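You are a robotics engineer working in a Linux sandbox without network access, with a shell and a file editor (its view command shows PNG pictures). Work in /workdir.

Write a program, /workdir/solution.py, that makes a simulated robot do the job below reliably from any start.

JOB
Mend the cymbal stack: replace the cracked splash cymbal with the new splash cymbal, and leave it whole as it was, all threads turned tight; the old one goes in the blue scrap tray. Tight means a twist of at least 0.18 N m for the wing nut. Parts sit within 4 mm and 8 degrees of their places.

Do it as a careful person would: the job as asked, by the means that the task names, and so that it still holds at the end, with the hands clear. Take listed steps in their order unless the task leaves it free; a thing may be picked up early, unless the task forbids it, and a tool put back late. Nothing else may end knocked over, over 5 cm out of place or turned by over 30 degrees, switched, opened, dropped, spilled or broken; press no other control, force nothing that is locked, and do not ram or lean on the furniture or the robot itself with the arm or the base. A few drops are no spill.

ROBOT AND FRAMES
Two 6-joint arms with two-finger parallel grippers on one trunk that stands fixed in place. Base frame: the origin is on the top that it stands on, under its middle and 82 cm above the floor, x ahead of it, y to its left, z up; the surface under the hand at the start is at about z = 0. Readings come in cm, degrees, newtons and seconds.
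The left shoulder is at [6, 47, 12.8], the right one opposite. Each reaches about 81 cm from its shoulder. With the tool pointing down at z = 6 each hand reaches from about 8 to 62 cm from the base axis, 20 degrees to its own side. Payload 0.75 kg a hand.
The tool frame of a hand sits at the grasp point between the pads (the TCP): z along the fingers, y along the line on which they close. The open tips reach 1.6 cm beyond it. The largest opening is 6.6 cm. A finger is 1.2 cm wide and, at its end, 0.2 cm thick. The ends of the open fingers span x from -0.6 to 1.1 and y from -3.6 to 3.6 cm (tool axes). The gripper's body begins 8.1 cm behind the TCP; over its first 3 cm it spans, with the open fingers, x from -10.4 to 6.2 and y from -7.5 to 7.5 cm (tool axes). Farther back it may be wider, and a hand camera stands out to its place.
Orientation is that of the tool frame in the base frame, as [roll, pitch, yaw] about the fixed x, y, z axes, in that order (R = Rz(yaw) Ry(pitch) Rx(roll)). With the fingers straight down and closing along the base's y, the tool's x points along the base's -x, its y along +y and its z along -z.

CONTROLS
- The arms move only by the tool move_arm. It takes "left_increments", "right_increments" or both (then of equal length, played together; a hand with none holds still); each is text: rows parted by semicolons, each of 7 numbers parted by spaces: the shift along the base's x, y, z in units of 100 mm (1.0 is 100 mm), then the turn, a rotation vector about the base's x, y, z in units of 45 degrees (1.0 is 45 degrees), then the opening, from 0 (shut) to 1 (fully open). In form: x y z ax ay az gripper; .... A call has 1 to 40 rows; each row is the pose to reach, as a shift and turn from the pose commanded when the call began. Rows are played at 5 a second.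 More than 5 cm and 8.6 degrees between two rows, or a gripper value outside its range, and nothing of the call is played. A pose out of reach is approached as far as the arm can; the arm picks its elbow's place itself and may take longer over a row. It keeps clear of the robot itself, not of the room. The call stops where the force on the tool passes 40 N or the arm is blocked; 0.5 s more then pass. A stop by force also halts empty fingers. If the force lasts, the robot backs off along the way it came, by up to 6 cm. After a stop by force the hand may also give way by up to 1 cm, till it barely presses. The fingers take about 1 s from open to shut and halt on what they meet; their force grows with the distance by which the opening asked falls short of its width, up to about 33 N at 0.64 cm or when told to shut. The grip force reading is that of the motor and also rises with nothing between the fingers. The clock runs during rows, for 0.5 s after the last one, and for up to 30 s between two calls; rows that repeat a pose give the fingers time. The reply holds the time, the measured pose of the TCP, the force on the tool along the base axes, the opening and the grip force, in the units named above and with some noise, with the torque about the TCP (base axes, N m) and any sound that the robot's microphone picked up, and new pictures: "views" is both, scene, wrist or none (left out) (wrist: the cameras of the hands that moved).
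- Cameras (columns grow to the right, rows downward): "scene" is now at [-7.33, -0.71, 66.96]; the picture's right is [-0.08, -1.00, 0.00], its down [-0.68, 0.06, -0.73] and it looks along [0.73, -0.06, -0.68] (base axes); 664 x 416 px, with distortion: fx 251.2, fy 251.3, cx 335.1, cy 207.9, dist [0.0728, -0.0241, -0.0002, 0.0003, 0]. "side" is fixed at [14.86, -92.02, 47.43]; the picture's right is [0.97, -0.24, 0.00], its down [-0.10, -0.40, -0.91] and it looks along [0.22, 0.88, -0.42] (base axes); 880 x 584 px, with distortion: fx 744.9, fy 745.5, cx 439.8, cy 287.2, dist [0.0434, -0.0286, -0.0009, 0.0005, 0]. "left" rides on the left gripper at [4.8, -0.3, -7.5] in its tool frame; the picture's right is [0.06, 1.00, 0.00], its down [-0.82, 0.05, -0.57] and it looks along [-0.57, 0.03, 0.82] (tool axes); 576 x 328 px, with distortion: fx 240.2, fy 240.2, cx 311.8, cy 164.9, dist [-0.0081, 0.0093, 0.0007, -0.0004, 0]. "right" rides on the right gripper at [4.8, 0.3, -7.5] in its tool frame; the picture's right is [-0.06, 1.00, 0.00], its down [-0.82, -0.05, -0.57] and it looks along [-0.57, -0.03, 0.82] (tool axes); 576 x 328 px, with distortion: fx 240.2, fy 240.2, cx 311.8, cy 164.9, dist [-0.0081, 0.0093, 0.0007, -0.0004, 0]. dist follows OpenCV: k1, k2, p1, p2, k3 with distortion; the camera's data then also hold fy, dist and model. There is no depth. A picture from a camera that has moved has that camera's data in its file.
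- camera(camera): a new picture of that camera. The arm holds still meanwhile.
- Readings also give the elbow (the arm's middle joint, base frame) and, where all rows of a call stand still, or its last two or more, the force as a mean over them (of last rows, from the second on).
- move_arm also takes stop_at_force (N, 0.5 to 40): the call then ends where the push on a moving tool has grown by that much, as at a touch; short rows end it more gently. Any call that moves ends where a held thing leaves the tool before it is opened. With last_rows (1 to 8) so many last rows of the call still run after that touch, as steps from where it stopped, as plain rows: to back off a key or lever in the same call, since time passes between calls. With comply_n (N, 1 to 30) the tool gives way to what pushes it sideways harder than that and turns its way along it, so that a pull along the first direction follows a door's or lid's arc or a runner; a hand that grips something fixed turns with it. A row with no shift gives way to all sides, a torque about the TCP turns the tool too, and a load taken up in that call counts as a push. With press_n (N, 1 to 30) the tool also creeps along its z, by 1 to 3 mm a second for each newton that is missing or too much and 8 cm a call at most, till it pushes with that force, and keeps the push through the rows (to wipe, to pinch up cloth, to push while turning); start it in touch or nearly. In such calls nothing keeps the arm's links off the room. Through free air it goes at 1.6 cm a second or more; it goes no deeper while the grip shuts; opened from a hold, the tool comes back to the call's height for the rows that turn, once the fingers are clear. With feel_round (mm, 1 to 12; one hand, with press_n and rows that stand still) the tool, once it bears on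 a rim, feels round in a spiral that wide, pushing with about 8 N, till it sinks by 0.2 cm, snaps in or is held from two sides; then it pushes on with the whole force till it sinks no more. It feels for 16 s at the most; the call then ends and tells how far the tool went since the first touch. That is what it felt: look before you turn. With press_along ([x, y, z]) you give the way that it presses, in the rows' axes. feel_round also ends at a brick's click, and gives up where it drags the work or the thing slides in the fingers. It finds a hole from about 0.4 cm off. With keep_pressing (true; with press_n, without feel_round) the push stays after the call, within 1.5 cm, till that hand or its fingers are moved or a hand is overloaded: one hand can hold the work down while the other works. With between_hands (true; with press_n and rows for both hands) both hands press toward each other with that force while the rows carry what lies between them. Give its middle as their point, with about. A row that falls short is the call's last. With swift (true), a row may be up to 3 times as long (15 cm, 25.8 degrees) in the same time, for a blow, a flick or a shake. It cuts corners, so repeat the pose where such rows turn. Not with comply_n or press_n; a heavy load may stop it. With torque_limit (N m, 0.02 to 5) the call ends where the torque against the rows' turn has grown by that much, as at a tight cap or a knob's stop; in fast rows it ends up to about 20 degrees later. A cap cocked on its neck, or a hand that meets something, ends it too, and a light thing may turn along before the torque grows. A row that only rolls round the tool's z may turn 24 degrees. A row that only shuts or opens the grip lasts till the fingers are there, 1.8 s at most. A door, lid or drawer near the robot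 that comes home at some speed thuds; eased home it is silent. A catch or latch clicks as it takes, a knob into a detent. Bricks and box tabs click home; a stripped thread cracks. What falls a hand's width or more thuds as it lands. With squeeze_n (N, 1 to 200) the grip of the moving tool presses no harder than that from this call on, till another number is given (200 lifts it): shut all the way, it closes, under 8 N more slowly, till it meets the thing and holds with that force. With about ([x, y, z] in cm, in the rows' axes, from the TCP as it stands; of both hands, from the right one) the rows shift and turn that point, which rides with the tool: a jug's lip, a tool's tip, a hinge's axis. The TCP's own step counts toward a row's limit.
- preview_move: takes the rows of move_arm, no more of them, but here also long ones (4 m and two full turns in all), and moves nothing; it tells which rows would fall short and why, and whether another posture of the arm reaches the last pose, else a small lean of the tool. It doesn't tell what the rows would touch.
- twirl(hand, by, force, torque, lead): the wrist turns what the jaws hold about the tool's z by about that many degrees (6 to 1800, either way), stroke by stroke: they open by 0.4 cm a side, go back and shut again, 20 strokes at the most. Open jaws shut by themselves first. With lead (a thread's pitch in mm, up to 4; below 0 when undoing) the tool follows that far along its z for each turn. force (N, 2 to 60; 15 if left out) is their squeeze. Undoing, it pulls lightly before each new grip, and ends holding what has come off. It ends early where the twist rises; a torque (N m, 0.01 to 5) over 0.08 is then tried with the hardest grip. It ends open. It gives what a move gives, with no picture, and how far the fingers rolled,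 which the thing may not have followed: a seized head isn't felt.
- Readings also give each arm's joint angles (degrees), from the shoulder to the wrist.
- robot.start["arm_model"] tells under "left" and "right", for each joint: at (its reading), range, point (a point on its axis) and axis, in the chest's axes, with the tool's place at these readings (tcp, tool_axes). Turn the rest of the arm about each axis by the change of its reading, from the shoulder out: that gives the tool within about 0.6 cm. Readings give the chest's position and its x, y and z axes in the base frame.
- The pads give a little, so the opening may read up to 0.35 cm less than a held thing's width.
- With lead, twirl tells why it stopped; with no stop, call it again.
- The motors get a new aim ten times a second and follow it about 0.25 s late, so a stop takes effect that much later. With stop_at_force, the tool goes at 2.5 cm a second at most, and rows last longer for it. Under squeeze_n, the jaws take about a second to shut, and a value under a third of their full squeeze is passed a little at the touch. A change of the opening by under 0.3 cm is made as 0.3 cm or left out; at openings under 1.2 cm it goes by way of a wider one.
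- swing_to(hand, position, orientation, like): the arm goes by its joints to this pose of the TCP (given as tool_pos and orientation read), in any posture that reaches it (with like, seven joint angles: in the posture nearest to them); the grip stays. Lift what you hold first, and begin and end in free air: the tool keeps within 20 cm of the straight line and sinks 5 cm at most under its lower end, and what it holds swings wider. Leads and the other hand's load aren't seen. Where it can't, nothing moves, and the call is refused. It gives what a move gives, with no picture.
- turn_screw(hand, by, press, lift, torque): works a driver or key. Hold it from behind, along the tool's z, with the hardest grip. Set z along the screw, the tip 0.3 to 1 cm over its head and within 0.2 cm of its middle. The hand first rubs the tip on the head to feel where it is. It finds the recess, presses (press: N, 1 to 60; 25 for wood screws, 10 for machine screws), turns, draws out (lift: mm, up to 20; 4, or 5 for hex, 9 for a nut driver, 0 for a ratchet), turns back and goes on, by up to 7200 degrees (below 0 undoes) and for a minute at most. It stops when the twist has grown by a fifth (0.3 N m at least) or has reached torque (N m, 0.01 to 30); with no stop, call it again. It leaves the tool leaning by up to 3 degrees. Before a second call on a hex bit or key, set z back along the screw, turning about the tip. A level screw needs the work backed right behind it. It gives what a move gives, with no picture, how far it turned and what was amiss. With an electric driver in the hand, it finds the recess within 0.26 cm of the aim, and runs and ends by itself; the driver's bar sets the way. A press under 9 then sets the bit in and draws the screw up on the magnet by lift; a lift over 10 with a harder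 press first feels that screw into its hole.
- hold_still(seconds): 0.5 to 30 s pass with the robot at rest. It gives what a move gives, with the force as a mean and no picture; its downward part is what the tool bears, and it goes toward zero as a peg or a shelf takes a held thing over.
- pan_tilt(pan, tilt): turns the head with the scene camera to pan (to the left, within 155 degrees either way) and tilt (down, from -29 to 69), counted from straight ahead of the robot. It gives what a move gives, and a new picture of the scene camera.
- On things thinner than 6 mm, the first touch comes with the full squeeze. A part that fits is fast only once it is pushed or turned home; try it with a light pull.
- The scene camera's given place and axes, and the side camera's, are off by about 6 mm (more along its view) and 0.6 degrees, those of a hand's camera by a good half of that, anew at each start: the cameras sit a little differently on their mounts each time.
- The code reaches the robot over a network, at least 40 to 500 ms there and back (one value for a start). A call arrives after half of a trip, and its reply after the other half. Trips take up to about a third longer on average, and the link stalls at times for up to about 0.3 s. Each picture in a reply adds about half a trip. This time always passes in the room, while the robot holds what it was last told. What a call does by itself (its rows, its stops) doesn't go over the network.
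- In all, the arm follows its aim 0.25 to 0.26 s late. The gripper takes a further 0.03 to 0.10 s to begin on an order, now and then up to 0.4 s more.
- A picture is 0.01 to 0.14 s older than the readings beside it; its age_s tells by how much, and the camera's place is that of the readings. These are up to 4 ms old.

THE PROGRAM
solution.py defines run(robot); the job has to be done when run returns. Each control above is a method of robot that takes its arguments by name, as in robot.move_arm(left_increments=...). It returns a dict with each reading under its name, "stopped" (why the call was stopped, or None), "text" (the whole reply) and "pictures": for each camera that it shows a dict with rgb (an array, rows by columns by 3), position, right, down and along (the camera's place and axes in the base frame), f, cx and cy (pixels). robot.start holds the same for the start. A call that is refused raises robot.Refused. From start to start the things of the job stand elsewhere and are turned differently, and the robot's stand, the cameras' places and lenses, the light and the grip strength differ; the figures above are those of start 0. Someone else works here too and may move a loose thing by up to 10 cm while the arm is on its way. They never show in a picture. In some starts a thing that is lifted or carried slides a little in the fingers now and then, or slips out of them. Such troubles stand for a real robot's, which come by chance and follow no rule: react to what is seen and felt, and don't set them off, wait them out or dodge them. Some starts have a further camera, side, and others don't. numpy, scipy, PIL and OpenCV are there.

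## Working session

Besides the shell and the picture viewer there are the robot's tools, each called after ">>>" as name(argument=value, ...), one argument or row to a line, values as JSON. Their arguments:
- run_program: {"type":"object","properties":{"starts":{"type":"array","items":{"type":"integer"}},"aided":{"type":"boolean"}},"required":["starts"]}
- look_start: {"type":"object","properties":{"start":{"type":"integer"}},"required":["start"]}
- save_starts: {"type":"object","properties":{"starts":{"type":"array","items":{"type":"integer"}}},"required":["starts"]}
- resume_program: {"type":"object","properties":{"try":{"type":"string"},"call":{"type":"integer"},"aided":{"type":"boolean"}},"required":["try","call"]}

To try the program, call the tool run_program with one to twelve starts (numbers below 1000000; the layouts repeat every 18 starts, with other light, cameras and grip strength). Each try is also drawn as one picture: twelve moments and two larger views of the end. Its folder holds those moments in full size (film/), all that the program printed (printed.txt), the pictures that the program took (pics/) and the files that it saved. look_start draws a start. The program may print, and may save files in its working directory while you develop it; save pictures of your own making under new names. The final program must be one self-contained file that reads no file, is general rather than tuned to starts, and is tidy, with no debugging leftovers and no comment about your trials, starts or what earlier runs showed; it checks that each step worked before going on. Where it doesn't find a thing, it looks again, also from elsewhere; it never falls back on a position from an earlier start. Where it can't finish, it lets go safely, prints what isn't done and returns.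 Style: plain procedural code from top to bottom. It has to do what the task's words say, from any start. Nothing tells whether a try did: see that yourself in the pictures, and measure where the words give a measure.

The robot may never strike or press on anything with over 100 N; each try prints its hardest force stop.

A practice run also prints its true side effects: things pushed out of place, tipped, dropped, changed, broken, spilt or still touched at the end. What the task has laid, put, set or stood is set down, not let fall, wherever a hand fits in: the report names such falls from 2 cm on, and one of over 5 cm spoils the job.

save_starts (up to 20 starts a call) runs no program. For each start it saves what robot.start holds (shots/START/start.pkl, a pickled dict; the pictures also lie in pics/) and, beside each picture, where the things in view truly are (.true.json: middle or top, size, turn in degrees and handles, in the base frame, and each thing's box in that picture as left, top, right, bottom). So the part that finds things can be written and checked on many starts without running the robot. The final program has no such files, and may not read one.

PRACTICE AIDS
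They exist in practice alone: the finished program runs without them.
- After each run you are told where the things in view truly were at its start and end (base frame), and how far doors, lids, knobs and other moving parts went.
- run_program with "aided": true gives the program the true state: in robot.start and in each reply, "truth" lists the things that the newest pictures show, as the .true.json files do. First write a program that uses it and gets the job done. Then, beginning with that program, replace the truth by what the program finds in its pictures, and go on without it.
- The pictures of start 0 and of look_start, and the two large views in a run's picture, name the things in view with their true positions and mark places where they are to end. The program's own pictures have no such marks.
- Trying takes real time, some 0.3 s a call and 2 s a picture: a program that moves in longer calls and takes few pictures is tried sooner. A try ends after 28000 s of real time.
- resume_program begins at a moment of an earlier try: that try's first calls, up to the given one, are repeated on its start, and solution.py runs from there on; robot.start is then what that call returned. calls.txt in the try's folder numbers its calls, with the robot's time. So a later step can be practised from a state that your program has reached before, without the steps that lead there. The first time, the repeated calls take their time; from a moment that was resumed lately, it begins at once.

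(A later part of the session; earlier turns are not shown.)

```bash
cd /workdir && cat src/h_nut.py src/z_run.py
```

```text
# ------------------------------------------------------------------------------- turning the nut

# For long turns the half-open fingers work like a spanner: each pushes one wing round, so they do
# not drag the loose stand about. They meet the wings this many degrees before lining up with them.
SPANNER_WIDTH, SPANNER_LAG = 3.1, 45


def nut_arm(cell):
    return min(cell.arms.values(), key=lambda arm: np.linalg.norm(cell.board[:3, 3] - arm.points[0]))


def wing_angle(cell, arm, direction, lag=0):
    """The hand's turn, clockwise from straight out, at which it meets the wings with most travel left."""
    turn = azimuth_of(cell.nut.pose[:3, 3] - arm.points[0]) - azimuth_of(cell.nut.pose[:3, 0])
    return direction * ((direction * turn - lag + 90) % 180 - 90)


def over_nut(cell, arm, turn, rise):
    place = cell.nut.pose[:3, 3] + UP * rise
    return pose_of(place, tool_axes(azimuth_of(place - arm.points[0]) - turn, 90, 0))


def see_nut_on_rod(cell, arm):
    """Brings the open hand over the nut and measures where it is and how its wings stand."""
    nut = cell.nut
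    travel(cell, arm, over_nut(cell, arm, wing_angle(cell, arm, 1), 7), 1.0)
    view, pose = look(cell, arm.name), nut.pose
    guesses = [pose @ turning(UP * spin) for spin in range(0, 180, 30)]
    fit = fit_part(cell, view, nut, guesses, spread_of(0.3, 0.3, 0.02, 0.5, 0.5, 10))
    if fit.good:
        fit.pose[2, 3] = pose[2, 3]
    else:
        fit = fit_part(cell, view, nut, poses_on_rod(cell, nut), spread_of(0.3, 0.3, 0.2, 0.5, 0.5, 10))
    note(cell, "again", view, nut, fit.pose)  #dev
    if not fit.good:
        nut.pose = None
        raise Missed("the wing nut is not seen on the rod")
    shift = carry(inverse(on_stand(cell, 0)), fit.pose[:3, 3])[:2]
    if np.linalg.norm(shift) > 0.15:
        move_stand(cell, shift)
    nut.pose = pose_of(fit.pose[:3, 3], rotation(UP * azimuth_of(fit.pose[:3, 0])))


def place_hand(cell, arm, pose):
    """Turns the open hand and sets it at a pose round the nut."""
    if not arm.in_step:
        get_in_step(cell, arm)
    angles = angles_for(arm, pose)
    if angles is None:
        raise Unfinished("the wing nut is out of reach")
    roll(cell, arm, twist_of(arm, angles) - twist_of(arm), 20)
    if np.linalg.norm(true_tool(arm)[:3, 3] - pose[:3, 3]) > 0.6:
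        glide(cell, arm, pose, step=0.6)
    settle(cell, arm, pose, (0.1, 0.1, 0.25))


def turn_nut(cell, arm, angle, step, slack=0.0, **options):
    """Rolls the hand, clockwise from above, and keeps track of the nut. Returns how far the nut went."""
    before = twist_of(arm)
    stopped = roll(cell, arm, angle, step, **options)
    turned = twist_of(arm) - before
    turned -= np.clip(turned, -slack, slack)
    cell.nut.pose = cell.nut.pose @ shifted(turning(-UP * turned), -UP * THREAD_PITCH * turned / 360)
    trace("turn", angle, turned, "%.3f" % cell.nut.pose[2, 3], true_tool(arm)[:3, 3] - cell.nut.pose[:3, 3], arm.width, "T", cell.reply[arm.name + "_ft_torque"][2], "F", arm.force[2], stopped)  #dev
    return abs(turned)


def spin_nut(cell, arm, direction):
    """Turns the nut on by up to half a turn. Tells whether it ran freely."""
    first = wing_angle(cell, arm, direction, SPANNER_LAG) - 20 * direction
    middle = over_nut(cell, arm, 0, 2.8) @ pose_of((-0.15, 0, 0))
    place_hand(cell, arm, middle @ turning(UP * first))
    set_fingers(cell, arm, SPANNER_WIDTH / 6.6, squeeze_n=200)
    angle = 105 * direction - first
    free = turn_nut(cell, arm, angle, 15, 20, torque_limit=0.25) > abs(angle) - 30
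    set_fingers(cell, arm, 1.0)
    return free


def grip_wings(cell, arm, direction):
    place_hand(cell, arm, over_nut(cell, arm, wing_angle(cell, arm, direction), 2.2))
    set_fingers(cell, arm, 0.0, squeeze_n=cell.nut.squeeze)
    if not 4.8 < arm.width < 5.5:
        leave_nut(cell, arm)
        raise Missed("the fingers missed the nut's wings")


def leave_nut(cell, arm):
    set_fingers(cell, arm, 1.0)
    glide(cell, arm, shifted(true_tool(arm), UP * 5), step=0.7)


def brace(cell, arm, rise):
    """Aims the hand this far above the nut that it grips, so that it pulls or presses with some newtons."""
    if not arm.in_step:
        get_in_step(cell, arm)
    command = arm.angles - droop(arm, arm.angles) + np.linalg.solve(jacobian(arm, arm.angles), [0, 0, rise, 0, 0, 0])
    send_rows(cell, arm, [(arm.command + command) / 2, command, command], 0.0)


def turn_pressing(cell, arm, angle):
    """Turns the nut while pressing on it, which steadies the stand and eases the thread."""
    grip_wings(cell, arm, np.sign(angle))
    brace(cell, arm, -0.5)
    return turn_nut(cell, arm, angle, 4, torque_limit=0.4)


def nut_is_free(cell, arm):
    """Pulls lightly at the nut and lowers it again."""
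    grip_wings(cell, arm, -1)
    tool, command = true_tool(arm), arm.command
    glide(cell, arm, shifted(tool, UP * 0.7), step=0.2)
    rise = true_tool(arm)[2, 3] - tool[2, 3]
    trace("pull", rise, arm.force)  #dev
    send_rows(cell, arm, in_rows(arm, arm.command, command, 0.25) + [command], 0.0)
    set_fingers(cell, arm, 1.0)
    return rise > 0.3


def unscrew_nut(cell, arm):
    see_nut_on_rod(cell, arm)
    cell.tight, easy = False, cell.nut.pose[2, 3] > NUT_SEAT + 0.1
    for stroke in range(30):
        if easy:
            easy = spin_nut(cell, arm, -1)
        else:
            easy = turn_pressing(cell, arm, -60) > 50 and cell.nut.pose[2, 3] > NUT_SEAT
            set_fingers(cell, arm, 1.0)
        if cell.nut.pose[2, 3] > NUT_SEAT + THREAD_LENGTH + 0.05 and nut_is_free(cell, arm):
            cell.nut.pose[2, 3] = NUT_SEAT + THREAD_LENGTH
            leave_nut(cell, arm)
            where(cell, "loose")  #dev
            return see_nut_on_rod(cell, arm)
    leave_nut(cell, arm)
    raise Missed("the wing nut does not come loose")


def twist_borne(cell, arm, direction):
    """Tries to turn the gripped nut by a few degrees. Returns the twist that this took."""
    turned, twist = 0.0, 0.0
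    for _ in range(8):
        turned += turn_nut(cell, arm, (1.0 if twist > 0.2 else 2.0) * direction, 2, rests=2)
        twist = direction * cell.reply[arm.name + "_ft_torque"][2]
        if twist > FIRM + 0.03 or turned > 2.5:
            break
    return twist


def nut_is_firm(cell, arm):
    """A tight nut resists both ways. It is drawn up for this test, as pressing on it eases its thread."""
    brace(cell, arm, 0.35)
    firm = twist_borne(cell, arm, -1) > FIRM and twist_borne(cell, arm, 1) > FIRM
    trace("FIRM", "%.3f" % cell.nut.pose[2, 3], firm, arm.force[2])  #dev
    brace(cell, arm, 0)
    set_fingers(cell, arm, 1.0)
    return firm


def tighten_nut(cell, arm):
    """Spins the nut down to the stack, then turns it on in short strokes until it is firm twice running."""
    stand_by(cell, other_arm(cell, arm))
    see_nut_on_rod(cell, arm)
    if cell.nut.pose[2, 3] > NUT_SEAT + 0.08:
        while cell.nut.pose[2, 3] > NUT_SEAT + 0.08 and spin_nut(cell, arm, 1):
            pass
        leave_nut(cell, arm)
        where(cell, "down")  #dev
        see_nut_on_rod(cell, arm)
    firm = stalls = 0
    while firm < 2 and stalls < 2 and cell.nut.pose[2, 3] > NUT_SEAT - 0.4:
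        stalls += turn_pressing(cell, arm, 15 if firm else 45) < 10
        firm = firm + 1 if nut_is_firm(cell, arm) else 0
        where(cell, "stroke")  #dev
    leave_nut(cell, arm)
    cell.tight = firm == 2
    if not cell.tight:
        raise Unfinished("the wing nut does not get tight")
# --------------------------------------------------------------------------------------- the job

def set_up(cell):
    """Raises the hands out of the head's view, finds the board and learns the arms' errors."""
    if resumed(cell): return  #dev
    cell.arms = {name: set_up_arm(cell.robot.start, name) for name in HANDS}
    set_up_parts(cell)
    take_readings(cell, cell.robot.start)
    for arm in cell.arms.values():
        get_in_step(cell, arm)
        play(cell, arm, in_rows(arm, arm.angles, angles_for(arm, rest_pose(arm))))
    find_board(cell)
    trace("board", cell.board[:3, 3], azimuth_of(cell.board[:3, 0]), cell.head_error[:3, 3], rotation_vector(cell.head_error))  #dev
    for arm in cell.arms.values():
        learn_arm(cell, arm)
        trace("errors", arm.errors)  #dev
        stand_by(cell, arm)


def hand_for(cell, part):
    if part.is_cymbal:
        return cell.arms["right" if part is cell.cracked else "left"]
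    return other_arm(cell, nut_arm(cell)) if nut_arm(cell).held else nut_arm(cell)


def take(cell, part):
    """Sees to it that a hand holds the part, with the other hand out of its way."""
    arm = holder_of(cell, part) or hand_for(cell, part)
    if arm.held not in (None, part):
        hand_over(cell, arm)
    stand_by(cell, other_arm(cell, arm))
    if not arm.held:
        if part is cell.nut and on_rod(cell, part):
            unscrew_nut(cell, arm)
        (pick_cymbal if part.is_cymbal else pick_small)(cell, arm, part)
    return arm


def things_left(cell):
    """What the job still lacks, as far as the places of the parts are known."""
    left = [f"the {part.name} is not on the rod" for part in cell.order if not on_rod(cell, part)]
    left += [f"the {part.name} lies askew" for part in stack_of(cell) if part.is_cymbal and lean_of(part) > 5]
    left += ["the cracked splash is not in the scrap tray"] * (not in_tray(cell, cell.cracked))
    return left + ["the wing nut is not tight"] * (not cell.tight)


def inspect(cell):
    """With both hands clear, looks once more at the cymbals and the tray. Tells whether all is well."""
    for arm in cell.arms.values():
        stand_by(cell, arm)
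    see_tray(cell)
    view = look(cell, "scene")
    for part in (cell.bell, cell.new, cell.cracked):
        if not see_again(cell, view, part, 0.3 if on_rod(cell, part) else 1.0):
            part.pose = None
    return not things_left(cell)


def next_step(cell):
    """Does the next thing that the places of the parts call for. Tells whether the job is done."""
    lost = [part for part in cell.parts if pose_now(cell, part) is None]
    stack = stack_of(cell)
    sound = stack == cell.order[:len(stack)] and not any(part.is_cymbal and lean_of(part) > 5 for part in stack[:-1])
    due = cell.order[len(stack)] if sound and len(stack) < 4 and in_tray(cell, cell.cracked) else None
    spare = [arm for arm in cell.arms.values() if arm.held in (cell.nut, cell.felt) and arm.held is not due]
    trace("STEP", [part.name for part in stack], "lost", [part.name for part in lost], "held", [arm.held and arm.held.name for arm in cell.arms.values()])  #dev
    checkpoint(cell, "step")  #dev
    if lost:
        find_part(cell, lost[0])
    elif spare:
        park(cell, spare[0])
    elif not sound:
        take(cell, stack[-1])
    elif not in_tray(cell, cell.cracked):
        lay_in_tray(cell, take(cell, cell.cracked))
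    elif stack and stack[-1].is_cymbal and lean_of(stack[-1]) > 2.5:
        nudge_level(cell, hand_for(cell, cell.felt), stack[-1])
    elif due:
        put_on_rod(cell, take(cell, due), due.seat + THREAD_LENGTH * (due is cell.nut))
    elif not cell.tight:
        tighten_nut(cell, nut_arm(cell))
    else:
        return inspect(cell)
    return False


def attempt(cell, action, *arguments):
    """Does the action and returns what it returns, or reports what went wrong with it."""
    try:
        return action(cell, *arguments)
    except (Missed, cell.robot.Refused) as trouble:
        print(f"Setback: {trouble}.")
        trace("MISSED", trouble)  #dev
        cell.setbacks += 1
        return None


def mend(cell):
    for step in range(80):
        setbacks = cell.setbacks
        if attempt(cell, next_step):
            return
        if cell.setbacks > 15:
            break
        if cell.setbacks > setbacks:
            for arm in cell.arms.values():
                attempt(cell, back_off, arm)
    raise Unfinished("too many steps went wrong")


def put_everything_down(cell):
    for arm, again in product(cell.arms.values(), range(3)):
        attempt(cell, back_off, arm)
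        if arm.held:
            attempt(cell, lay_aside if arm.held.is_cymbal else park, arm)
        attempt(cell, stand_by, arm)


def run(robot):
    robot = Logged(robot)  #dev
    cell = SimpleNamespace(robot=robot, setbacks=0)
    try:
        set_up(cell)
    except (Unfinished, Missed, robot.Refused) as trouble:
        print(f"Nothing is done: {trouble}.")
        return
    try:
        mend(cell)
        print("Done: the new splash is on the stack, the wing nut is tight, the cracked splash is in the tray.")
    except Unfinished as trouble:
        put_everything_down(cell)
        print(f"Stopped, because {trouble}. Not done: {'; '.join(things_left(cell)) or 'the last check'}.")
```

```bash
cd /workdir && cat src/g_handle.py
```

```text
# ------------------------------------------------------------------------ taking and setting down

def plan_of(poses, room=9.0, **details):
    return SimpleNamespace(poses=poses, room=room, **details)


def best_plan(cell, arm, plans, enough=2.5):
    """The first of these plans whose tool poses all leave enough room, else the roomiest."""
    best = plan_of([], 0.6)
    for plan in plans:
        path = []
        for pose in plan.poses:
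            angles = angles_for(arm, pose) if plan.room > best.room else None
            if angles is None or (path and np.abs(angles - path[-1]).max() > 60):
                break
            plan.room = min(plan.room, clearance(cell, arm, angles, fingers=False))
            path.append(angles)
        if len(path) == len(plan.poses) and plan.room > best.room:
            best = plan
        if best.room >= enough:
            break
    trace("plan", arm.name, {k: v for k, v in vars(best).items() if np.isscalar(v)})  #dev
    if not best.poses:
        raise Missed(f"the {arm.name} arm has no room for the next move")
    return best


def azimuths(arm, place, step=15, first=0):
    """All headings of the hand, from the one straight out from the shoulder."""
    outward = azimuth_of(place - arm.points[0]) + first
    return [outward + turn for turn in sorted(range(-180, 180, step), key=abs)]


def backed(pose, distance):
    return pose @ pose_of((0, 0, -distance))


def held_at(part, place, azimuth, tilt=0.0):
    """The tool pose that holds the part's entry at this place, its far side tilted down."""
    x, z = part.in_hand[0, :3], part.in_hand[2, :3]
    ahead = z if abs(z[2]) < 0.95 else -x
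    axes = rotation(heading(azimuth + 90) * tilt) @ rotation(UP * (azimuth - azimuth_of(ahead)))
    return pose_of(place - axes[:, 2] * part.entry, axes) @ inverse(part.in_hand)


def take_hold(cell, arm, part, in_hand, widths):
    """Shuts the fingers, and checks by their opening that the part is between them."""
    opening = arm.opening
    set_fingers(cell, arm, 0.0, rows=4, squeeze_n=200 if part.is_cymbal else part.squeeze)
    trace("shut", part.name, arm.width, cell.reply[arm.name + "_gripper_force"])  #dev
    if not widths[0] < arm.width < widths[1]:
        set_fingers(cell, arm, opening)
        return False
    arm.held, part.pose, part.in_hand, part.gripped_width = part, None, in_hand, arm.width
    return True


def finger_room(cell, part, poses, opening):
    points = np.vstack([carry(pose, finger_points(6.6 * opening, side)) for pose in poses for side in (1, -1)])
    if (points[:, 2] - floor_under(cell, points)).min() < 0.15:
        return 0.0
    return 9.0 if on_rod(cell, part) and not part.is_cymbal else 3 * things_gap(cell, points, but=part)


def small_grips(cell, arm, part):
    """Ways to grip the felt by its side, or the nut by its wings' ends or by one wing's faces."""
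    place = part.pose[:3, 3]
    if part is cell.felt:
        spins = [azimuth - azimuth_of(part.pose[:3, 0]) for azimuth in azimuths(arm, place, 20)]
        ways = [(spin, (0, 0, 1.5), 0, pitch, 0.9, (2.3, 3.6)) for pitch in (60, 75, 45, 90) for spin in spins]
    else:
        pitches = (90, 75, 60, 48)
        ways = [(spin, (0, 0, 1.8), 0, pitch, 0.5, (4.8, 5.5)) for pitch in pitches for spin in (0, 180)]
        ways += [(spin, (0, -2.0, 1.9), 90, pitch, 0.8, (0.25, 0.7)) for pitch in pitches for spin in (0, 180)]
    for margin, roll, (spin, middle, azimuth, pitch, back, widths) in product((1.6, 0.8), (0, 180), ways):
        pose = part.pose @ turning(UP * spin) @ backed(pose_of(middle, tool_axes(azimuth, pitch, roll)), back)
        away = shifted(pose, UP * (ROD_TOP + 2.5 - place[2])) if on_rod(cell, part) else backed(shifted(pose, UP), 5)
        opening = min(1.0, (widths[1] + margin) / 6.6)
        room = min(2 * margin, finger_room(cell, part, [pose, backed(pose, 2), backed(pose, 4)], opening))
        yield plan_of([backed(pose, 5), pose, away], room, spin=spin, pitch=pitch, opening=opening, widths=widths)


def pick_small(cell, arm, part):
    plan = best_plan(cell, arm, small_grips(cell, arm, part))
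    expected = part.pose
    travel(cell, arm, plan.poses[0], plan.opening)
    if not see_again(cell, look(cell, arm.name), part):
        part.pose = None
        raise Missed(f"the {part.name} is not where it was")
    if np.linalg.norm(part.pose[:3, 3] - expected[:3, 3]) > 0.8:
        raise Missed(f"the {part.name} has moved")
    hover, grip, away = (part.pose @ inverse(expected) @ pose for pose in plan.poses)
    from_rod = on_rod(cell, part)
    glide(cell, arm, backed(grip, 2.5), grip, step=0.6)
    settle(cell, arm, grip, (0.12, 0.12, 0.2))
    set_fingers(cell, arm, min(plan.opening, (plan.widths[1] + 0.4) / 6.6))
    in_hand = inverse(true_tool(arm)) @ part.pose @ turning(UP * plan.spin)
    if not take_hold(cell, arm, part, shifted(in_hand, [0, -in_hand[1, 3], 0]), plan.widths):
        glide(cell, arm, hover)
        raise Missed(f"the fingers missed the {part.name}")
    tool = true_tool(arm)
    if from_rod:
        glide(cell, arm, shifted(tool, UP * (away[2, 3] - tool[2, 3])), step=0.3)
    else:
        glide(cell, arm, shifted(tool, UP), away, step=0.5)
    see_held(cell, arm)


def park(cell, arm):
    """Stands the nut or the felt on the mat in front of the stack."""
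    part = arm.held
    spots = [(-13, 1), (-13, -7), (-13, 6)] if part is cell.felt else [(-13, -7), (-13, 6.5), (-13, 1)]
    plans = []
    for spot in spots:
        place = on_board(cell, *spot, MAT_TOP)[:3, 3]
        room = things_gap(cell, part.hull + place)
        for azimuth in azimuths(arm, place):
            pose = held_at(part, place, azimuth)
            plans.append(plan_of([shifted(pose, UP * 4), pose, backed(pose, 5)], place=place, azimuth=azimuth,
                                 room=min(2 * room, finger_room(cell, part, [shifted(pose, UP * 0.3)], 1.0))))
    plan = best_plan(cell, arm, plans)
    travel(cell, arm, plan.poses[0])
    see_held(cell, arm)
    pose = held_at(part, plan.place, plan.azimuth)
    glide(cell, arm, shifted(pose, UP * 0.5))
    settle(cell, arm, shifted(pose, UP * 0.5), (0.3, 0.3, 0.2))
    glide(cell, arm, shifted(pose, -UP * 0.15), step=0.2)
    release_small(cell, arm, MAT_TOP)


def release_small(cell, arm, height):
    part, tool = arm.held, true_tool(arm)
    pose = tool @ part.in_hand
    let_go(arm, pose_of([*pose[:2, 3], height], rotation(UP * azimuth_of(pose[:3, 0]))))
    set_fingers(cell, arm, 1.0)
    glide(cell, arm, backed(tool, 5), step=0.7)
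    if not see_again(cell, look(cell, arm.name), part):
        part.pose = None
        raise Missed(f"the {part.name} did not stay where it was set")
    if abs(part.pose[2, 3] - height) < 0.5:
        part.pose[2, 3] = height


# A cymbal is pinched by its rim, one finger under it. It is tipped for this, so that the hand
# stays above the table.

TIP = 20.0
PINCH_WIDTHS = (0.07, 0.45)


def pinch_on(part, azimuth, roll):
    """The tool's pose in the frame of a cymbal that it pinches."""
    axes = tool_axes(azimuth, -part.slope, roll)
    return pose_of(-part.radius * heading(azimuth) + axes[:, 2] * 0.6, axes)


def lower_tip_at(tip, azimuth, pitch, roll):
    """The pose of the open hand whose lower fingertip is at this place."""
    axes = tool_axes(azimuth, pitch, roll)
    return pose_of(tip - axes @ [0, -3.3 * np.sign(axes[2, 1]), 1.6], axes)


def scoop_poses(part, pose, azimuth, pitch, roll):
    """The open hand's way to having its lower fingertip under the rim of a resting cymbal."""
    ahead = unit(heading(azimuth) - pose[:3, 2] * (heading(azimuth) @ pose[:3, 2]))
    tip = pose[:3, 3] + ahead * (2.0 - part.radius) - UP * (0.45 + 2.0 * np.tan(np.radians(pitch)))
    under = lower_tip_at(tip, azimuth, pitch, roll)
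    return [shifted(under, UP * 4 - 3 * heading(azimuth)), shifted(under, -3 * heading(azimuth)), under]


def cymbal_grips(cell, arm, part, first):
    entry = carry(part.pose, UP * part.entry)
    lift = ROD_TOP + 3 - entry[2] if on_rod(cell, part) else 7
    for azimuth, pitch, roll in product(first, (18, 26), (90, -90)):
        tipping = turning(heading(azimuth + 90) * TIP, entry + 1.5 * heading(azimuth))
        pinch = tipping @ pose_of(entry - UP * part.entry) @ pinch_on(part, azimuth, roll)
        poses = scoop_poses(part, part.pose, azimuth, pitch, roll) + [pinch, shifted(pinch, UP * lift)]
        yield plan_of(poses, azimuth=azimuth, pitch=pitch, roll=roll)


def pick_cymbal(cell, arm, part):
    headings = [-arm.side * (90 + turn) for turn in sorted(range(-60, 61, 10), key=abs)]
    plan = best_plan(cell, arm, cymbal_grips(cell, arm, part, headings))
    travel(cell, arm, plan.poses[0], 1.0)
    if not see_again(cell, look(cell, arm.name), part, 0.2, 3.0) and not see_again(cell, look(cell, "scene"), part, 0.2, 3.0):
        part.pose = None
        raise Missed(f"the {part.name} is not where it was")
    plan = next(other for other in cymbal_grips(cell, arm, part, [plan.azimuth])
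                if (other.pitch, other.roll) == (plan.pitch, plan.roll))
    hover, before, under, pinch, lifted = plan.poses
    glide(cell, arm, before)
    settle(cell, arm, before, (0.2, 0.2, 0.15))
    glide(cell, arm, under, step=0.5)
    glide(cell, arm, pinch, opening=0.4, step=0.4)
    if not take_hold(cell, arm, part, inverse(pinch_on(part, plan.azimuth, plan.roll)), PINCH_WIDTHS):
        glide(cell, arm, under, before, hover, opening=1.0, step=0.5)
        raise Missed(f"the fingers missed the {part.name}")
    part.roll = plan.roll
    glide(cell, arm, lifted, step=0.3)


def thread_onto_rod(cell, arm, over_rod):
    """Lowers the held part's hole over the rod's end, feeling round for it if it catches there."""
    part = arm.held
    glide(cell, arm, over_rod(ROD_TOP + 1.3), step=0.6)
    see_held(cell, arm)
    glide(cell, arm, over_rod(ROD_TOP + 0.4), step=0.25)
    settle(cell, arm, over_rod(ROD_TOP + 0.4), (0.07, 0.07, 0.25), carry(part.in_hand, UP * part.entry))
    in_hand, pressing = part.in_hand, over_rod(ROD_TOP - 1.0)
    glide(cell, arm, pressing, step=0.2)
    for radius in (0.25, 0.4, 0.55, None):
        see_held(cell, arm)
        trace("entry", entry_of(cell, part), arm.force)  #dev
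        if entry_of(cell, part)[2] < ROD_TOP - 0.5:
            return np.linalg.norm(entry_of(cell, part)[:2]) < 0.6
        if radius:
            glide(cell, arm, *(shifted(pressing, radius * heading(turn)) for turn in range(0, 400, 45)), pressing, step=0.2)
    part.in_hand = in_hand
    return False


def put_on_rod(cell, arm, height):
    """Slides the held part down the rod until it rests at this height, and lets go of it."""
    part = arm.held
    tilt, seat = TIP if part.is_cymbal else 0.0, on_stand(cell, height)
    lowest = height + part.entry + (0.4 if part.is_cymbal else -0.1)

    def over_rod(level, azimuth):
        return held_at(part, on_stand(cell, level)[:3, 3], azimuth, tilt)

    def leaving(azimuth):
        if part.is_cymbal:
            return scoop_poses(part, seat, azimuth, 14, part.roll)[::-1]
        return [backed(over_rod(lowest, azimuth), 5)]

    plan = best_plan(cell, arm, (plan_of([over_rod(ROD_TOP + 3, azimuth), over_rod(lowest, azimuth)] + leaving(azimuth),
                                         azimuth=azimuth) for azimuth in azimuths(arm, seat[:3, 3], 10)))
    travel(cell, arm, plan.poses[0])
    if not thread_onto_rod(cell, arm, lambda level: over_rod(level, plan.azimuth)):
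        glide(cell, arm, over_rod(ROD_TOP + 3, plan.azimuth), step=0.4)
        raise Missed(f"the {part.name} did not go over the rod")
    glide(cell, arm, over_rod(lowest, plan.azimuth), step=0.25)
    trace("lowest", entry_of(cell, part), arm.force)  #dev
    if part.is_cymbal:
        let_go(arm, seat)
        set_fingers(cell, arm, 0.5)
        under, before, hover = leaving(plan.azimuth)
        glide(cell, arm, under, opening=1.0, step=0.3)
        glide(cell, arm, before, hover, step=0.6)
        if not see_again(cell, look(cell, arm.name), part, 0.2, 4.0) and not see_again(cell, look(cell, "scene"), part, 0.2, 4.0):
            part.pose = None
    else:
        release_small(cell, arm, height)
    if not on_rod(cell, part):
        raise Missed(f"the {part.name} is not on the rod")


def nudge_level(cell, arm, part):
    """A cymbal lies askew while its hole hangs on the rod's sleeve: a push at its low side frees it."""
    stand_by(cell, other_arm(cell, arm))
    for attempt in range(5):
        lean = part.pose[:3, 2]
        if angle_between(lean, UP) < 2.5:
            return
        low = unit(lean * [1, 1, 0])
        rim = on_stand(cell, part.pose[2, 3] - part.radius * (lean @ low))[:3, 3] + low * part.radius
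        plans = []
        for pitch, azimuth in product((70, 55, 85), azimuths(arm, rim)):
            axes = tool_axes(azimuth, pitch, 0)
            fingers = np.vstack([finger_points(0, 1), finger_points(0, -1)]) @ axes.T
            fingers -= UP * (fingers[:, 2].min() + 0.7)
            pose = pose_of(rim + fingers[0] - axes @ FINGER[0] - low * (fingers[fingers[:, 2] < 0.4] @ low).min(), axes)
            poses = [shifted(pose, low + UP * 4), shifted(pose, low), shifted(pose, -low * (0.55 + 0.15 * attempt))]
            plans.append(plan_of(poses, finger_room(cell, part, poses, 0.0)))
        above, beside, pushing = best_plan(cell, arm, plans).poses
        travel(cell, arm, above, 0.0)
        glide(cell, arm, beside, step=0.6)
        settle(cell, arm, beside, (0.2, 0.2, 0.15), UP * 1.6)
        glide(cell, arm, pushing, step=0.15)
        trace("push", carry(inverse(cell.board), carry(true_tool(arm), UP * 1.6)), carry(inverse(cell.board), carry(pushing, UP * 1.6)))  #dev
        glide(cell, arm, beside, above, step=0.5)
        stand_by(cell, arm)
        if not see_again(cell, look(cell, "scene"), part, 0.2, 3.0, [on_stand(cell, part.seat), part.pose]):
            break
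    raise Missed(f"the {part.name} does not lie level")


def stand_by(cell, arm):
    """Takes the hand, with what it holds, out of the other hand's way."""
    x, y, z = true_tool(arm)[:3, 3]
    if y * arm.side > 30 and z > 24 and (arm.held or arm.opening == 1):
        return None
    if not arm.held:
        return travel(cell, arm, rest_pose(arm), 1.0)
    places = [np.array([x, y * arm.side, z]) for z in (24, 28) for y in (32, 26) for x in (30, 34)]
    plans = (plan_of([held_at(arm.held, place, azimuth, 35)]) for place in places for azimuth in azimuths(arm, place)[:3])
    return travel(cell, arm, best_plan(cell, arm, plans, 3).poses[0])


def hand_over(cell, giver):
    """Passes the cymbal to the other hand, which pinches the opposite side of its rim."""
    part, taker = giver.held, other_arm(cell, giver)
    stand_by(cell, taker)
    plans = []
    for x, z, turn in product((30, 34, 38), (24, 28), (80, 70, 60)):
        place, azimuth = np.array([x, 0, z]), turn * giver.side
        pinch = pose_of(place - UP * part.entry) @ pinch_on(part, azimuth, 90)
        if all(angles is not None and clearance(cell, taker, angles, fingers=False) > 2.5
               for angles in (angles_for(taker, pinch), angles_for(taker, backed(pinch, 6)))):
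            plans.append(plan_of([held_at(part, place, -azimuth)], azimuth=azimuth))
    plan = best_plan(cell, giver, plans)
    travel(cell, giver, plan.poses[0])
    see_held(cell, giver)
    pose = pose_now(cell, part)
    grip = pinch_on(part, plan.azimuth, 90)
    pinch = pose_of(pose[:3, 3], axes_from(pose[:3, 2], heading(0))) @ grip
    travel(cell, taker, backed(pinch, 6), 1.0)
    glide(cell, taker, pinch)
    settle(cell, taker, pinch, (0.2, 0.2, 0.15))
    if giver.held is not part or not take_hold(cell, taker, part, inverse(grip), PINCH_WIDTHS):
        glide(cell, taker, backed(pinch, 6))
        raise Missed(f"the {taker.name} hand did not get hold of the {part.name}")
    giver.held, part.roll = None, 90
    set_fingers(cell, giver, 1.0)
    glide(cell, giver, backed(true_tool(giver), 6))


def laying_plans(part, ground, headings):
    """The far rim is set on the ground and the near rim is let down on the lower finger.

    That finger then stands up and leaves toward a corner, where the rim cannot follow it.
    """
    for azimuth in headings:
        ahead, aside = heading(azimuth), heading(azimuth + 90)
        far = ground[:3, 3] + ahead * (part.radius + 0.5)
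        near = far - ahead * 2 * part.radius
        down = held_at(part, far, azimuth, 21)
        rim = carry(down @ part.in_hand, part.hull[:18])
        lowest = rim[rim[:, 2].argmin()]
        down = shifted(down, far - lowest + aside * (aside @ (lowest - rim.mean(axis=0))))
        corners = carry(ground, 0.92 * part.radius * np.array(list(product((-1, 1), (-1, 1), [0]))))
        corner = corners[(corners @ ahead).argmin()]
        tips = [(near + ahead * 2.7 + UP * 0.41 * part.radius, 24), (near + ahead * 1.8 + UP * 2.0, 45),
                (near + ahead + UP * 1.2, 62), (corner + UP * 1.1, 70), (corner + UP * 7, 70)]
        yield plan_of([shifted(down, UP * 6), shifted(down, UP * 0.7), down]
                      + [lower_tip_at(tip, azimuth, pitch, part.roll) for tip, pitch in tips],
                      azimuth=azimuth, ground=ground)


def lay_flat(cell, arm, plan):
    glide(cell, arm, plan.poses[1])
    settle(cell, arm, plan.poses[1], (0.2, 0.2, 0.2))
    glide(cell, arm, plan.poses[2], step=0.2)
    let_go(arm, plan.ground)
    set_fingers(cell, arm, 0.4)
    for pose in plan.poses[3:]:
        glide(cell, arm, pose, opening=1.0, step=0.5)
    stand_by(cell, arm)


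def lay_in_tray(cell, arm):
    part = arm.held

    def plans(*headings):
        return laying_plans(part, cell.tray @ pose_of(UP * TRAY_FLOOR), headings)

    see_held(cell, arm)
    see_tray(cell)
    plan = best_plan(cell, arm, plans(110, 100, 120, 90, 130, 80, 70, 60))
    travel(cell, arm, plan.poses[0])
    see_held(cell, arm)
    moved = see_tray(cell)
    if moved is None or moved > 1.5:
        stand_by(cell, arm)
        raise Missed("the scrap tray is not where it was")
    lay_flat(cell, arm, next(plans(plan.azimuth)))
    if not see_again(cell, look(cell, "scene"), part, 1.0, 2.0) or not in_tray(cell, part):
        raise Missed(f"the {part.name} does not lie flat in the tray")


def lay_aside(cell, arm):
    """Lays the held cymbal on the table beside the board."""
    headings = [-arm.side * turn for turn in range(-60, 121, 30)]
    grounds = [on_board(cell, x, y * arm.side, 0) for y in (50, 55) for x in (5, 10, 0, 15)]
    plan = best_plan(cell, arm, (plan for ground in grounds for plan in laying_plans(arm.held, ground, headings)))
    travel(cell, arm, plan.poses[0])
    lay_flat(cell, arm, plan)


def back_off(cell, arm):
    """After a mishap: lets go of anything on the rod, and draws the hand back from the work."""
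    part = arm.held
    if part and not round_rod(cell, part):
        return
    if part:
        play(cell, arm, line_of(arm, [shifted(true_tool(arm), UP * min(0, part.seat + part.entry + 0.5 - entry_of(cell, part)[2]))], 0.3))
        let_go(arm, None)
    if clearance(cell, arm, arm.angles) < 2.5:
        set_fingers(cell, arm, 1.0)
        for distance in (6, 4, 2):
            angles = angles_for(arm, backed(true_tool(arm), distance))
            if angles is not None and clearance(cell, arm, angles, fingers=False) > 0.3:
                return glide(cell, arm, true_tool(arm, angles), step=0.6)
```

```bash
cd /workdir && cat src/a_head.py src/b_arm.py
```

```text
"""Mend the cymbal stack.

The stack is taken apart from the top (wing nut, bell cymbal, red felt, cracked splash), the
cracked splash is laid in the scrap tray, and the stack is built up again with the new splash.

Lengths are in cm and angles in degrees. A pose is a 4 x 4 matrix in the base frame. The joints
read a few degrees wrong, so each arm first learns its errors by looking at the cymbals.
"""
from itertools import product
from types import SimpleNamespace

import cv2
import numpy as np
from scipy.spatial import ConvexHull
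from scipy.spatial.transform import Rotation

UP = np.array([0.0, 0.0, 1.0])
HANDS = ("left", "right")

# The parts. Places on the board are counted from the foot of the stand's rod, with x away from
# the robot; heights of a part are counted from its lowest point.
MAT_MIDDLE, MAT_SIZE, MAT_TOP = (-2.5, -0.5), (27.6, 73.7), 0.8
TRAY_MIDDLE, TRAY_WIDTH, TRAY_FLOOR, TRAY_TOP = (-2.5, -25.0), 23.4, 1.2, 3.5
NEW_PEG, SPARE_PEG = (1.0, 26.0), (-12.5, 13.0)
ROD_TOP = 13.0
NEW_RIM, SPLASH_RIM, FELT_SEAT, BELL_RIM, NUT_SEAT = 4.24, 6.15, 8.4, 9.13, 11.0
SPLASH = SimpleNamespace(radius=10.0, height=2.2, slope=10.0)
BELL = SimpleNamespace(radius=7.0, height=1.85, slope=12.0)
THREAD_PITCH, THREAD_LENGTH = 0.125, 0.76
# The wrist's reading (N m) at which the nut counts as firm: 0.18, the wrist's friction and a margin.
FIRM = 0.3


class Unfinished(Exception):
    """The job cannot go on."""


class Missed(Exception):
    """A step did not work and can be tried again."""


# ---------------------------------------------------------------------------------- geometry

def unit(v):
    return np.asarray(v, float) / (np.linalg.norm(v) + 1e-12)


def cross(a, b):
    return np.array([a[1] * b[2] - a[2] * b[1], a[2] * b[0] - a[0] * b[2], a[0] * b[1] - a[1] * b[0]])


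def rotation(vector):
    return cv2.Rodrigues(np.radians(np.asarray(vector, float)))[0]


def rotation_vector(matrix):
    return Rotation.from_matrix(matrix[:3, :3]).as_rotvec(degrees=True)


def pose_of(place=(0, 0, 0), axes=np.eye(3)):
    pose = np.eye(4)
    pose[:3, :3], pose[:3, 3] = axes, place
    return pose


def inverse(pose):
    return pose_of(-pose[:3, 3] @ pose[:3, :3], pose[:3, :3].T)


def carry(pose, points):
    return np.asarray(points, float) @ pose[:3, :3].T + pose[:3, 3]


def shifted(pose, shift):
    return pose_of(pose[:3, 3] + shift, pose[:3, :3])


def turning(vector, pivot=(0, 0, 0)):
    axes = rotation(vector)
    return pose_of(pivot - axes @ np.asarray(pivot, float), axes)


def nudge(change, pivot):
    """The motion that turns by change[3:] about the pivot and shifts by change[:3]."""
    return shifted(turning(change[3:], pivot), change[:3])


def change_of(motion, pivot):
    return np.r_[carry(motion, pivot) - pivot, rotation_vector(motion)]


def difference(goal, pose):
    return np.r_[goal[:3, 3] - pose[:3, 3], rotation_vector(goal[:3, :3] @ pose[:3, :3].T)]


def between(first, last, share):
    return nudge(difference(last, first) * share, first[:3, 3]) @ first


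def axes_from(z, x):
    z = unit(z)
    x = unit(x - z * np.dot(x, z))
    return np.column_stack([x, cross(z, x), z])


def heading(azimuth):
    return np.array([np.cos(np.radians(azimuth)), np.sin(np.radians(azimuth)), 0.0])


def azimuth_of(v):
    return np.degrees(np.arctan2(v[1], v[0]))


def angle_between(a, b):
    return np.degrees(np.arctan2(np.linalg.norm(cross(a, b)), np.dot(a, b)))


def angle_about(axis, a, b):
    return np.degrees(np.arctan2(axis @ cross(a, b), a @ b - (a @ axis) * (b @ axis)))


def tool_axes(azimuth, pitch, roll):
    """Fingers toward the azimuth, pitched down; the camera is below at roll 0 and left at 90."""
    z = heading(azimuth) * np.cos(np.radians(pitch)) - UP * np.sin(np.radians(pitch))
    left = heading(azimuth + 90)
    return axes_from(z, cross(left, z) * np.cos(np.radians(roll)) + left * np.sin(np.radians(roll)))


# -------------------------------------------------------------------------------- the arms

JOINTS = [0, 1, 3, 4, 5, 6]
# Half the band within which friction keeps each joint from following its command.
PLAY = np.array([0.12, 0.58, 0.42, 0.16, 0.16, 0.18])
# How far each joint gives under the weight of a level upper arm, forearm and hand.
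GIVE = np.array([[0, 0.9, 0, 0, 0, 0], [0, 0.55, 0.4, 0, 0, 0], [0, 0.15, 0.08, 0.48, 0.25, 0]])
# Likely size of an arm's errors: joint zeros, its foot's shift and lean, the camera's mount.
ERROR_SIZE = np.array([1.2, 1.0, 1.0, 3.0, 2.0, 2.0, 0.7, 0.7, 0.3, 0.4, 0.4, 0.3, 0.3, 0.3, 0.35, 0.35, 0.35])


def chain(arm, angles):
    """The tool's pose at these joint angles, with a point on each joint's axis and the axes."""
    motion, points, axes = np.eye(4), [], []
    for point, axis, angle in zip(arm.points, arm.axes, angles):
        points.append(carry(motion, point))
        axes.append(motion[:3, :3] @ axis)
        motion = motion @ turning(axis * angle, point)
    return motion @ arm.tool, np.array(points), np.array(axes)


def jacobian(arm, angles):
    tool, points, axes = chain(arm, angles)
    return np.vstack([np.radians(np.cross(axes, tool[:3, 3] - points)).T, axes.T])


def droop(arm, angles):
    tool, points, axes = chain(arm, angles)
    links = np.array([unit(points[2] - points[1]), unit(points[4] - points[2]), tool[:3, 2]])
    return (GIVE * (np.cross(UP, links) @ axes.T)).sum(axis=0)


def footing(arm, errors):
    return nudge(np.r_[errors[6:11], 0], arm.points[0])


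def true_tool(arm, angles=None, errors=None):
    angles = arm.angles if angles is None else angles
    errors = arm.errors if errors is None else errors
    return footing(arm, errors) @ chain(arm, angles + errors[:6])[0]


def true_camera(arm, angles, errors):
    return true_tool(arm, angles, errors) @ nudge(errors[11:], arm.mount[:3, 3]) @ arm.mount


def angles_for(arm, pose):
    """The joint readings at which the tool truly has this pose, or None."""
    pose = inverse(footing(arm, arm.errors)) @ pose
    shoulder, elbow, wrist = arm.points[[1, 2, 4]]
    upper, fore, hand = elbow - shoulder, wrist - elbow, arm.tool[:3, 3] - wrist
    reach = pose[:3, 3] - pose[:3, 2] * np.linalg.norm(hand) - shoulder
    bend = (reach @ reach - upper @ upper - fore @ fore) / (2 * np.linalg.norm(upper) * np.linalg.norm(fore))
    if abs(bend) > 1:
        return None
    axes, q = arm.axes, np.zeros(6)
    q[0] = angle_about(axes[0], cross(axes[1], UP), reach)
    q[2] = np.degrees(np.arccos(bend)) - angle_about(axes[2], upper, fore)
    q[1] = angle_about(axes[1], upper + rotation(axes[2] * q[2]) @ fore, rotation(-axes[0] * q[0]) @ reach)
    rest = chain(arm, q)[0][:3, :3]
    rest = arm.tool[:3, :3] @ rest.T @ pose[:3, :3] @ arm.tool[:3, :3].T
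    q[4] = angle_between(hand, rest @ hand)
    q[3] = angle_about(axes[3], rotation(axes[4] * q[4]) @ hand, rest @ hand)
    q[5] = angle_about(axes[5], axes[4], rotation(-axes[4] * q[4]) @ rotation(-axes[3] * q[3]) @ rest @ axes[4])
    for _ in range(2):
        slope = jacobian(arm, q)
        q += np.linalg.solve(slope.T @ slope + 1e-4 * np.eye(6), slope.T @ difference(pose, chain(arm, q)[0]))
    q -= arm.errors[:6]
    return q if (q > arm.limits[:, 0]).all() and (q < arm.limits[:, 1]).all() else None


def set_up_arm(start, name):
    model = start["arm_model"][name]
    chest = pose_of(start["chest position"], axes_from(start["chest axes"][2], np.array(start["chest axes"][0])))
    arm = SimpleNamespace(name=name, side=1 if name == "left" else -1, limits=np.array(model["range"])[JOINTS])
    arm.points = carry(chest, np.array(model["point"])[JOINTS])
    arm.axes = np.array([chest[:3, :3] @ unit(model["axis"][i]) for i in JOINTS])
    arm.tool = chest @ pose_of(model["tcp"], axes_from(model["tool_axes"][2], np.array(model["tool_axes"][0])))
    at = np.array(model["at"])[JOINTS]
    arm.tool, arm.points, arm.axes = chain(arm, -at)
    arm.mount = inverse(chain(arm, at)[0]) @ given_pose(start["pictures"][name])
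    arm.errors, arm.spread, arm.sightings = np.zeros(len(ERROR_SIZE)), np.diag(ERROR_SIZE ** 2), []
    arm.command, arm.in_step = at, False
    arm.opening, arm.held = 1.0, None
    return arm


def take_readings(cell, reply):
    """Keeps a reply's readings; the tool's place refines the coarsely rounded joint angles."""
    cell.reply = reply
    for arm in cell.arms.values():
        angles = np.array(reply[arm.name + "_joint angles"])[JOINTS]
        slope = jacobian(arm, angles)[:3]
        miss = reply[arm.name + "_tool_pos"] - chain(arm, angles)[0][:3, 3]
        arm.angles = angles + slope.T @ np.linalg.solve(slope @ slope.T + 0.1 * np.eye(3), miss)
        arm.width = reply[arm.name + "_gripper_width"]
        arm.force = np.array(reply[arm.name + "_ft_force"])  #dev
        if arm.held and arm.width < arm.held.gripped_width / 2:
            trace("LOST", arm.held.name, arm.width, carry(true_tool(arm), arm.held.in_hand[:3, 3]))  #dev
            let_go(arm, None)
    return reply


def let_go(arm, pose):
    """Notes that the hand's part now rests at this pose, or somewhere unknown."""
    arm.held.pose, arm.held.last_place = pose, carry(true_tool(arm), arm.held.in_hand[:3, 3])
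    arm.held = None


def send_rows(cell, arm, commands, openings, **options):
    """Plays commanded joint angles as rows. Returns why the call was stopped, or None."""
    first, openings = chain(arm, arm.command)[0], np.broadcast_to(openings, len(commands))
    rows, turn = [], np.zeros(3)
    for angles, opening in zip(commands, openings):
        change = difference(chain(arm, angles)[0], first)
        turn = min(change[3:], change[3:] - 360 * unit(change[3:]), key=lambda v: np.linalg.norm(v - turn))
        rows.append(np.r_[change[:3] / 10, turn / 45, opening])
    text = "; ".join(" ".join(f"{value:.5f}" for value in row) for row in rows)
    part = arm.held
    reply = take_readings(cell, cell.robot.move_arm(views="none", **{arm.name + "_increments": text}, **options))
    arm.command, arm.opening = commands[-1], openings[-1]
    if reply["stopped"] or np.abs(arm.command - arm.angles).max() > 6:
        arm.command, arm.in_step = arm.angles - droop(arm, arm.angles), False
    if part and not arm.held:
        raise Missed(f"the {part.name} slipped out of the fingers")
    return reply["stopped"]


def get_in_step(cell, arm):
    """Rows count from the commanded pose, which is unknown after a stop: this sets it anew."""
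    position, orientation, angles = (cell.reply[f"{arm.name}_{key}"] for key in ("tool_pos", "orientation", "joint angles"))
    arm.command, arm.in_step = arm.angles, True
    take_readings(cell, cell.robot.swing_to(hand=arm.name, position=position, orientation=orientation, like=angles))


def play(cell, arm, path, opening=None):
    """Leads the joints through a list of angles, each command ahead by the joint's friction band."""
    lead = np.clip(arm.command + droop(arm, arm.angles) - arm.angles, -PLAY, PLAY)
    commands = [arm.command]
    for before, angles in zip([arm.angles] + list(path), path):
        lead = np.clip(lead + 4 * (angles - before), -PLAY, PLAY)
        commands += in_rows(arm, commands[-1], angles - droop(arm, angles) + lead, 4.5, 7.0)
    commands = commands[1:] + commands[-1:]
    while commands:
        count = 1
        while count < min(40, len(commands)) and angle_turned(arm, arm.command, commands[count]) < 110:
            count += 1
        stopped = send_rows(cell, arm, commands[:count], arm.opening if opening is None else opening)
        if stopped:
            return stopped
        commands = commands[count:]
    return None


def angle_turned(arm, first, last):
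    return np.linalg.norm(difference(chain(arm, last)[0], chain(arm, first)[0])[3:])


def in_rows(arm, first, last, step=3.0, turn=6.0):
    """A straight line in joint space, cut into rows."""
    parts = 1 + int(np.abs(last - first).max() / 15)
    poses = [chain(arm, angles)[0] for angles in np.linspace(first, last, parts + 1)]
    steps = np.linalg.norm([difference(b, a).reshape(2, 3) for a, b in zip(poses, poses[1:])], axis=2)
    return list(np.linspace(first, last, 2 + int(parts * (steps / [step, turn]).max()))[1:])


def line_of(arm, poses, step):
    """Joint angles along straight lines from the present pose through these poses."""
    path, before = [], true_tool(arm)
    for pose in poses:
        change = difference(pose, before)
        count = int(np.ceil(max(np.linalg.norm(change[:3]) / step, np.linalg.norm(change[3:]) / min(5, 4 * step), 1)))
        path += [angles_for(arm, between(before, pose, (k + 1) / count)) for k in range(count)]
        before = pose
    if any(angles is None for angles in path) or np.abs(np.diff([arm.angles] + path, axis=0)).max() > 40:
        raise Missed(f"the {arm.name} arm cannot follow a line that the step needs")
    return path


def glide(cell, arm, *poses, step=1.0, opening=None):
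    if play(cell, arm, line_of(arm, poses, step), opening):
        raise Missed(f"the {arm.name} hand met something in its way")


def settle(cell, arm, pose, within=(0.08, 0.08, 0.25), point=(0, 0, 0)):
    """Trims the joints until this point of the tool is within these distances of its place.

    The shoulder and the elbow move in jerks, so they are left alone where the others can do it.
    """
    point, allowed = np.asarray(point, float), np.r_[within, 1.2, 1.2, 1.2]
    for attempt in range(12):
        tool = true_tool(arm)
        miss = change_of(pose @ inverse(tool), carry(tool, point)) / allowed
        if np.abs(miss).max() < 1:
            return True
        slope = jacobian(arm, arm.angles)
        slope[:3] += np.cross(np.radians(slope[3:]).T, tool[:3, :3] @ point).T
        for used in ([1, 0, 0, 1, 1, 1], [1, 0, 1, 1, 1, 1], [1, 1, 0, 1, 1, 1], [1, 1, 1, 1, 1, 1]):
            effect = slope * used / allowed[:, None]
            trim = np.linalg.solve(effect.T @ effect + 0.2 * np.eye(6), effect.T @ miss)
            if np.abs(miss - effect @ trim).max() < 0.65:
                break
        ahead = arm.command + droop(arm, arm.angles) - arm.angles
        slack = np.sign(trim) * np.maximum(0, 0.9 * PLAY - np.sign(trim) * ahead)
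        change = np.where(np.abs(trim) > 0.04, slack + 0.75 * trim, 0)
        shares = np.linspace(0, 1, 4 + int(np.abs(change).max()))[1:]
        if send_rows(cell, arm, [arm.command + change * share for share in [*shares, 1]], arm.opening):
            break
    trace("settle failed", miss)  #dev
    return False


def twist_of(arm, angles=None):
    """The last joint's angle, counted clockwise as seen from behind the hand."""
    return (arm.angles if angles is None else angles)[5] * np.sign(arm.axes[5] @ arm.tool[:3, 2])


def roll(cell, arm, angle, step=15.0, rests=1, **options):
    """Turns the last joint alone, clockwise as seen from behind the hand."""
    count = max(1, int(np.ceil(abs(angle) / (step if arm.in_step else min(step, 8)))))
    turns = np.outer(np.minimum(np.arange(count + rests) + 1, count) / count, np.eye(6)[5] * twist_of(arm, [angle] * 6))
    return send_rows(cell, arm, arm.command + turns, arm.opening, **options)


def set_fingers(cell, arm, opening, rows=2, **options):
    return send_rows(cell, arm, [arm.command] * rows, opening, **options)
```

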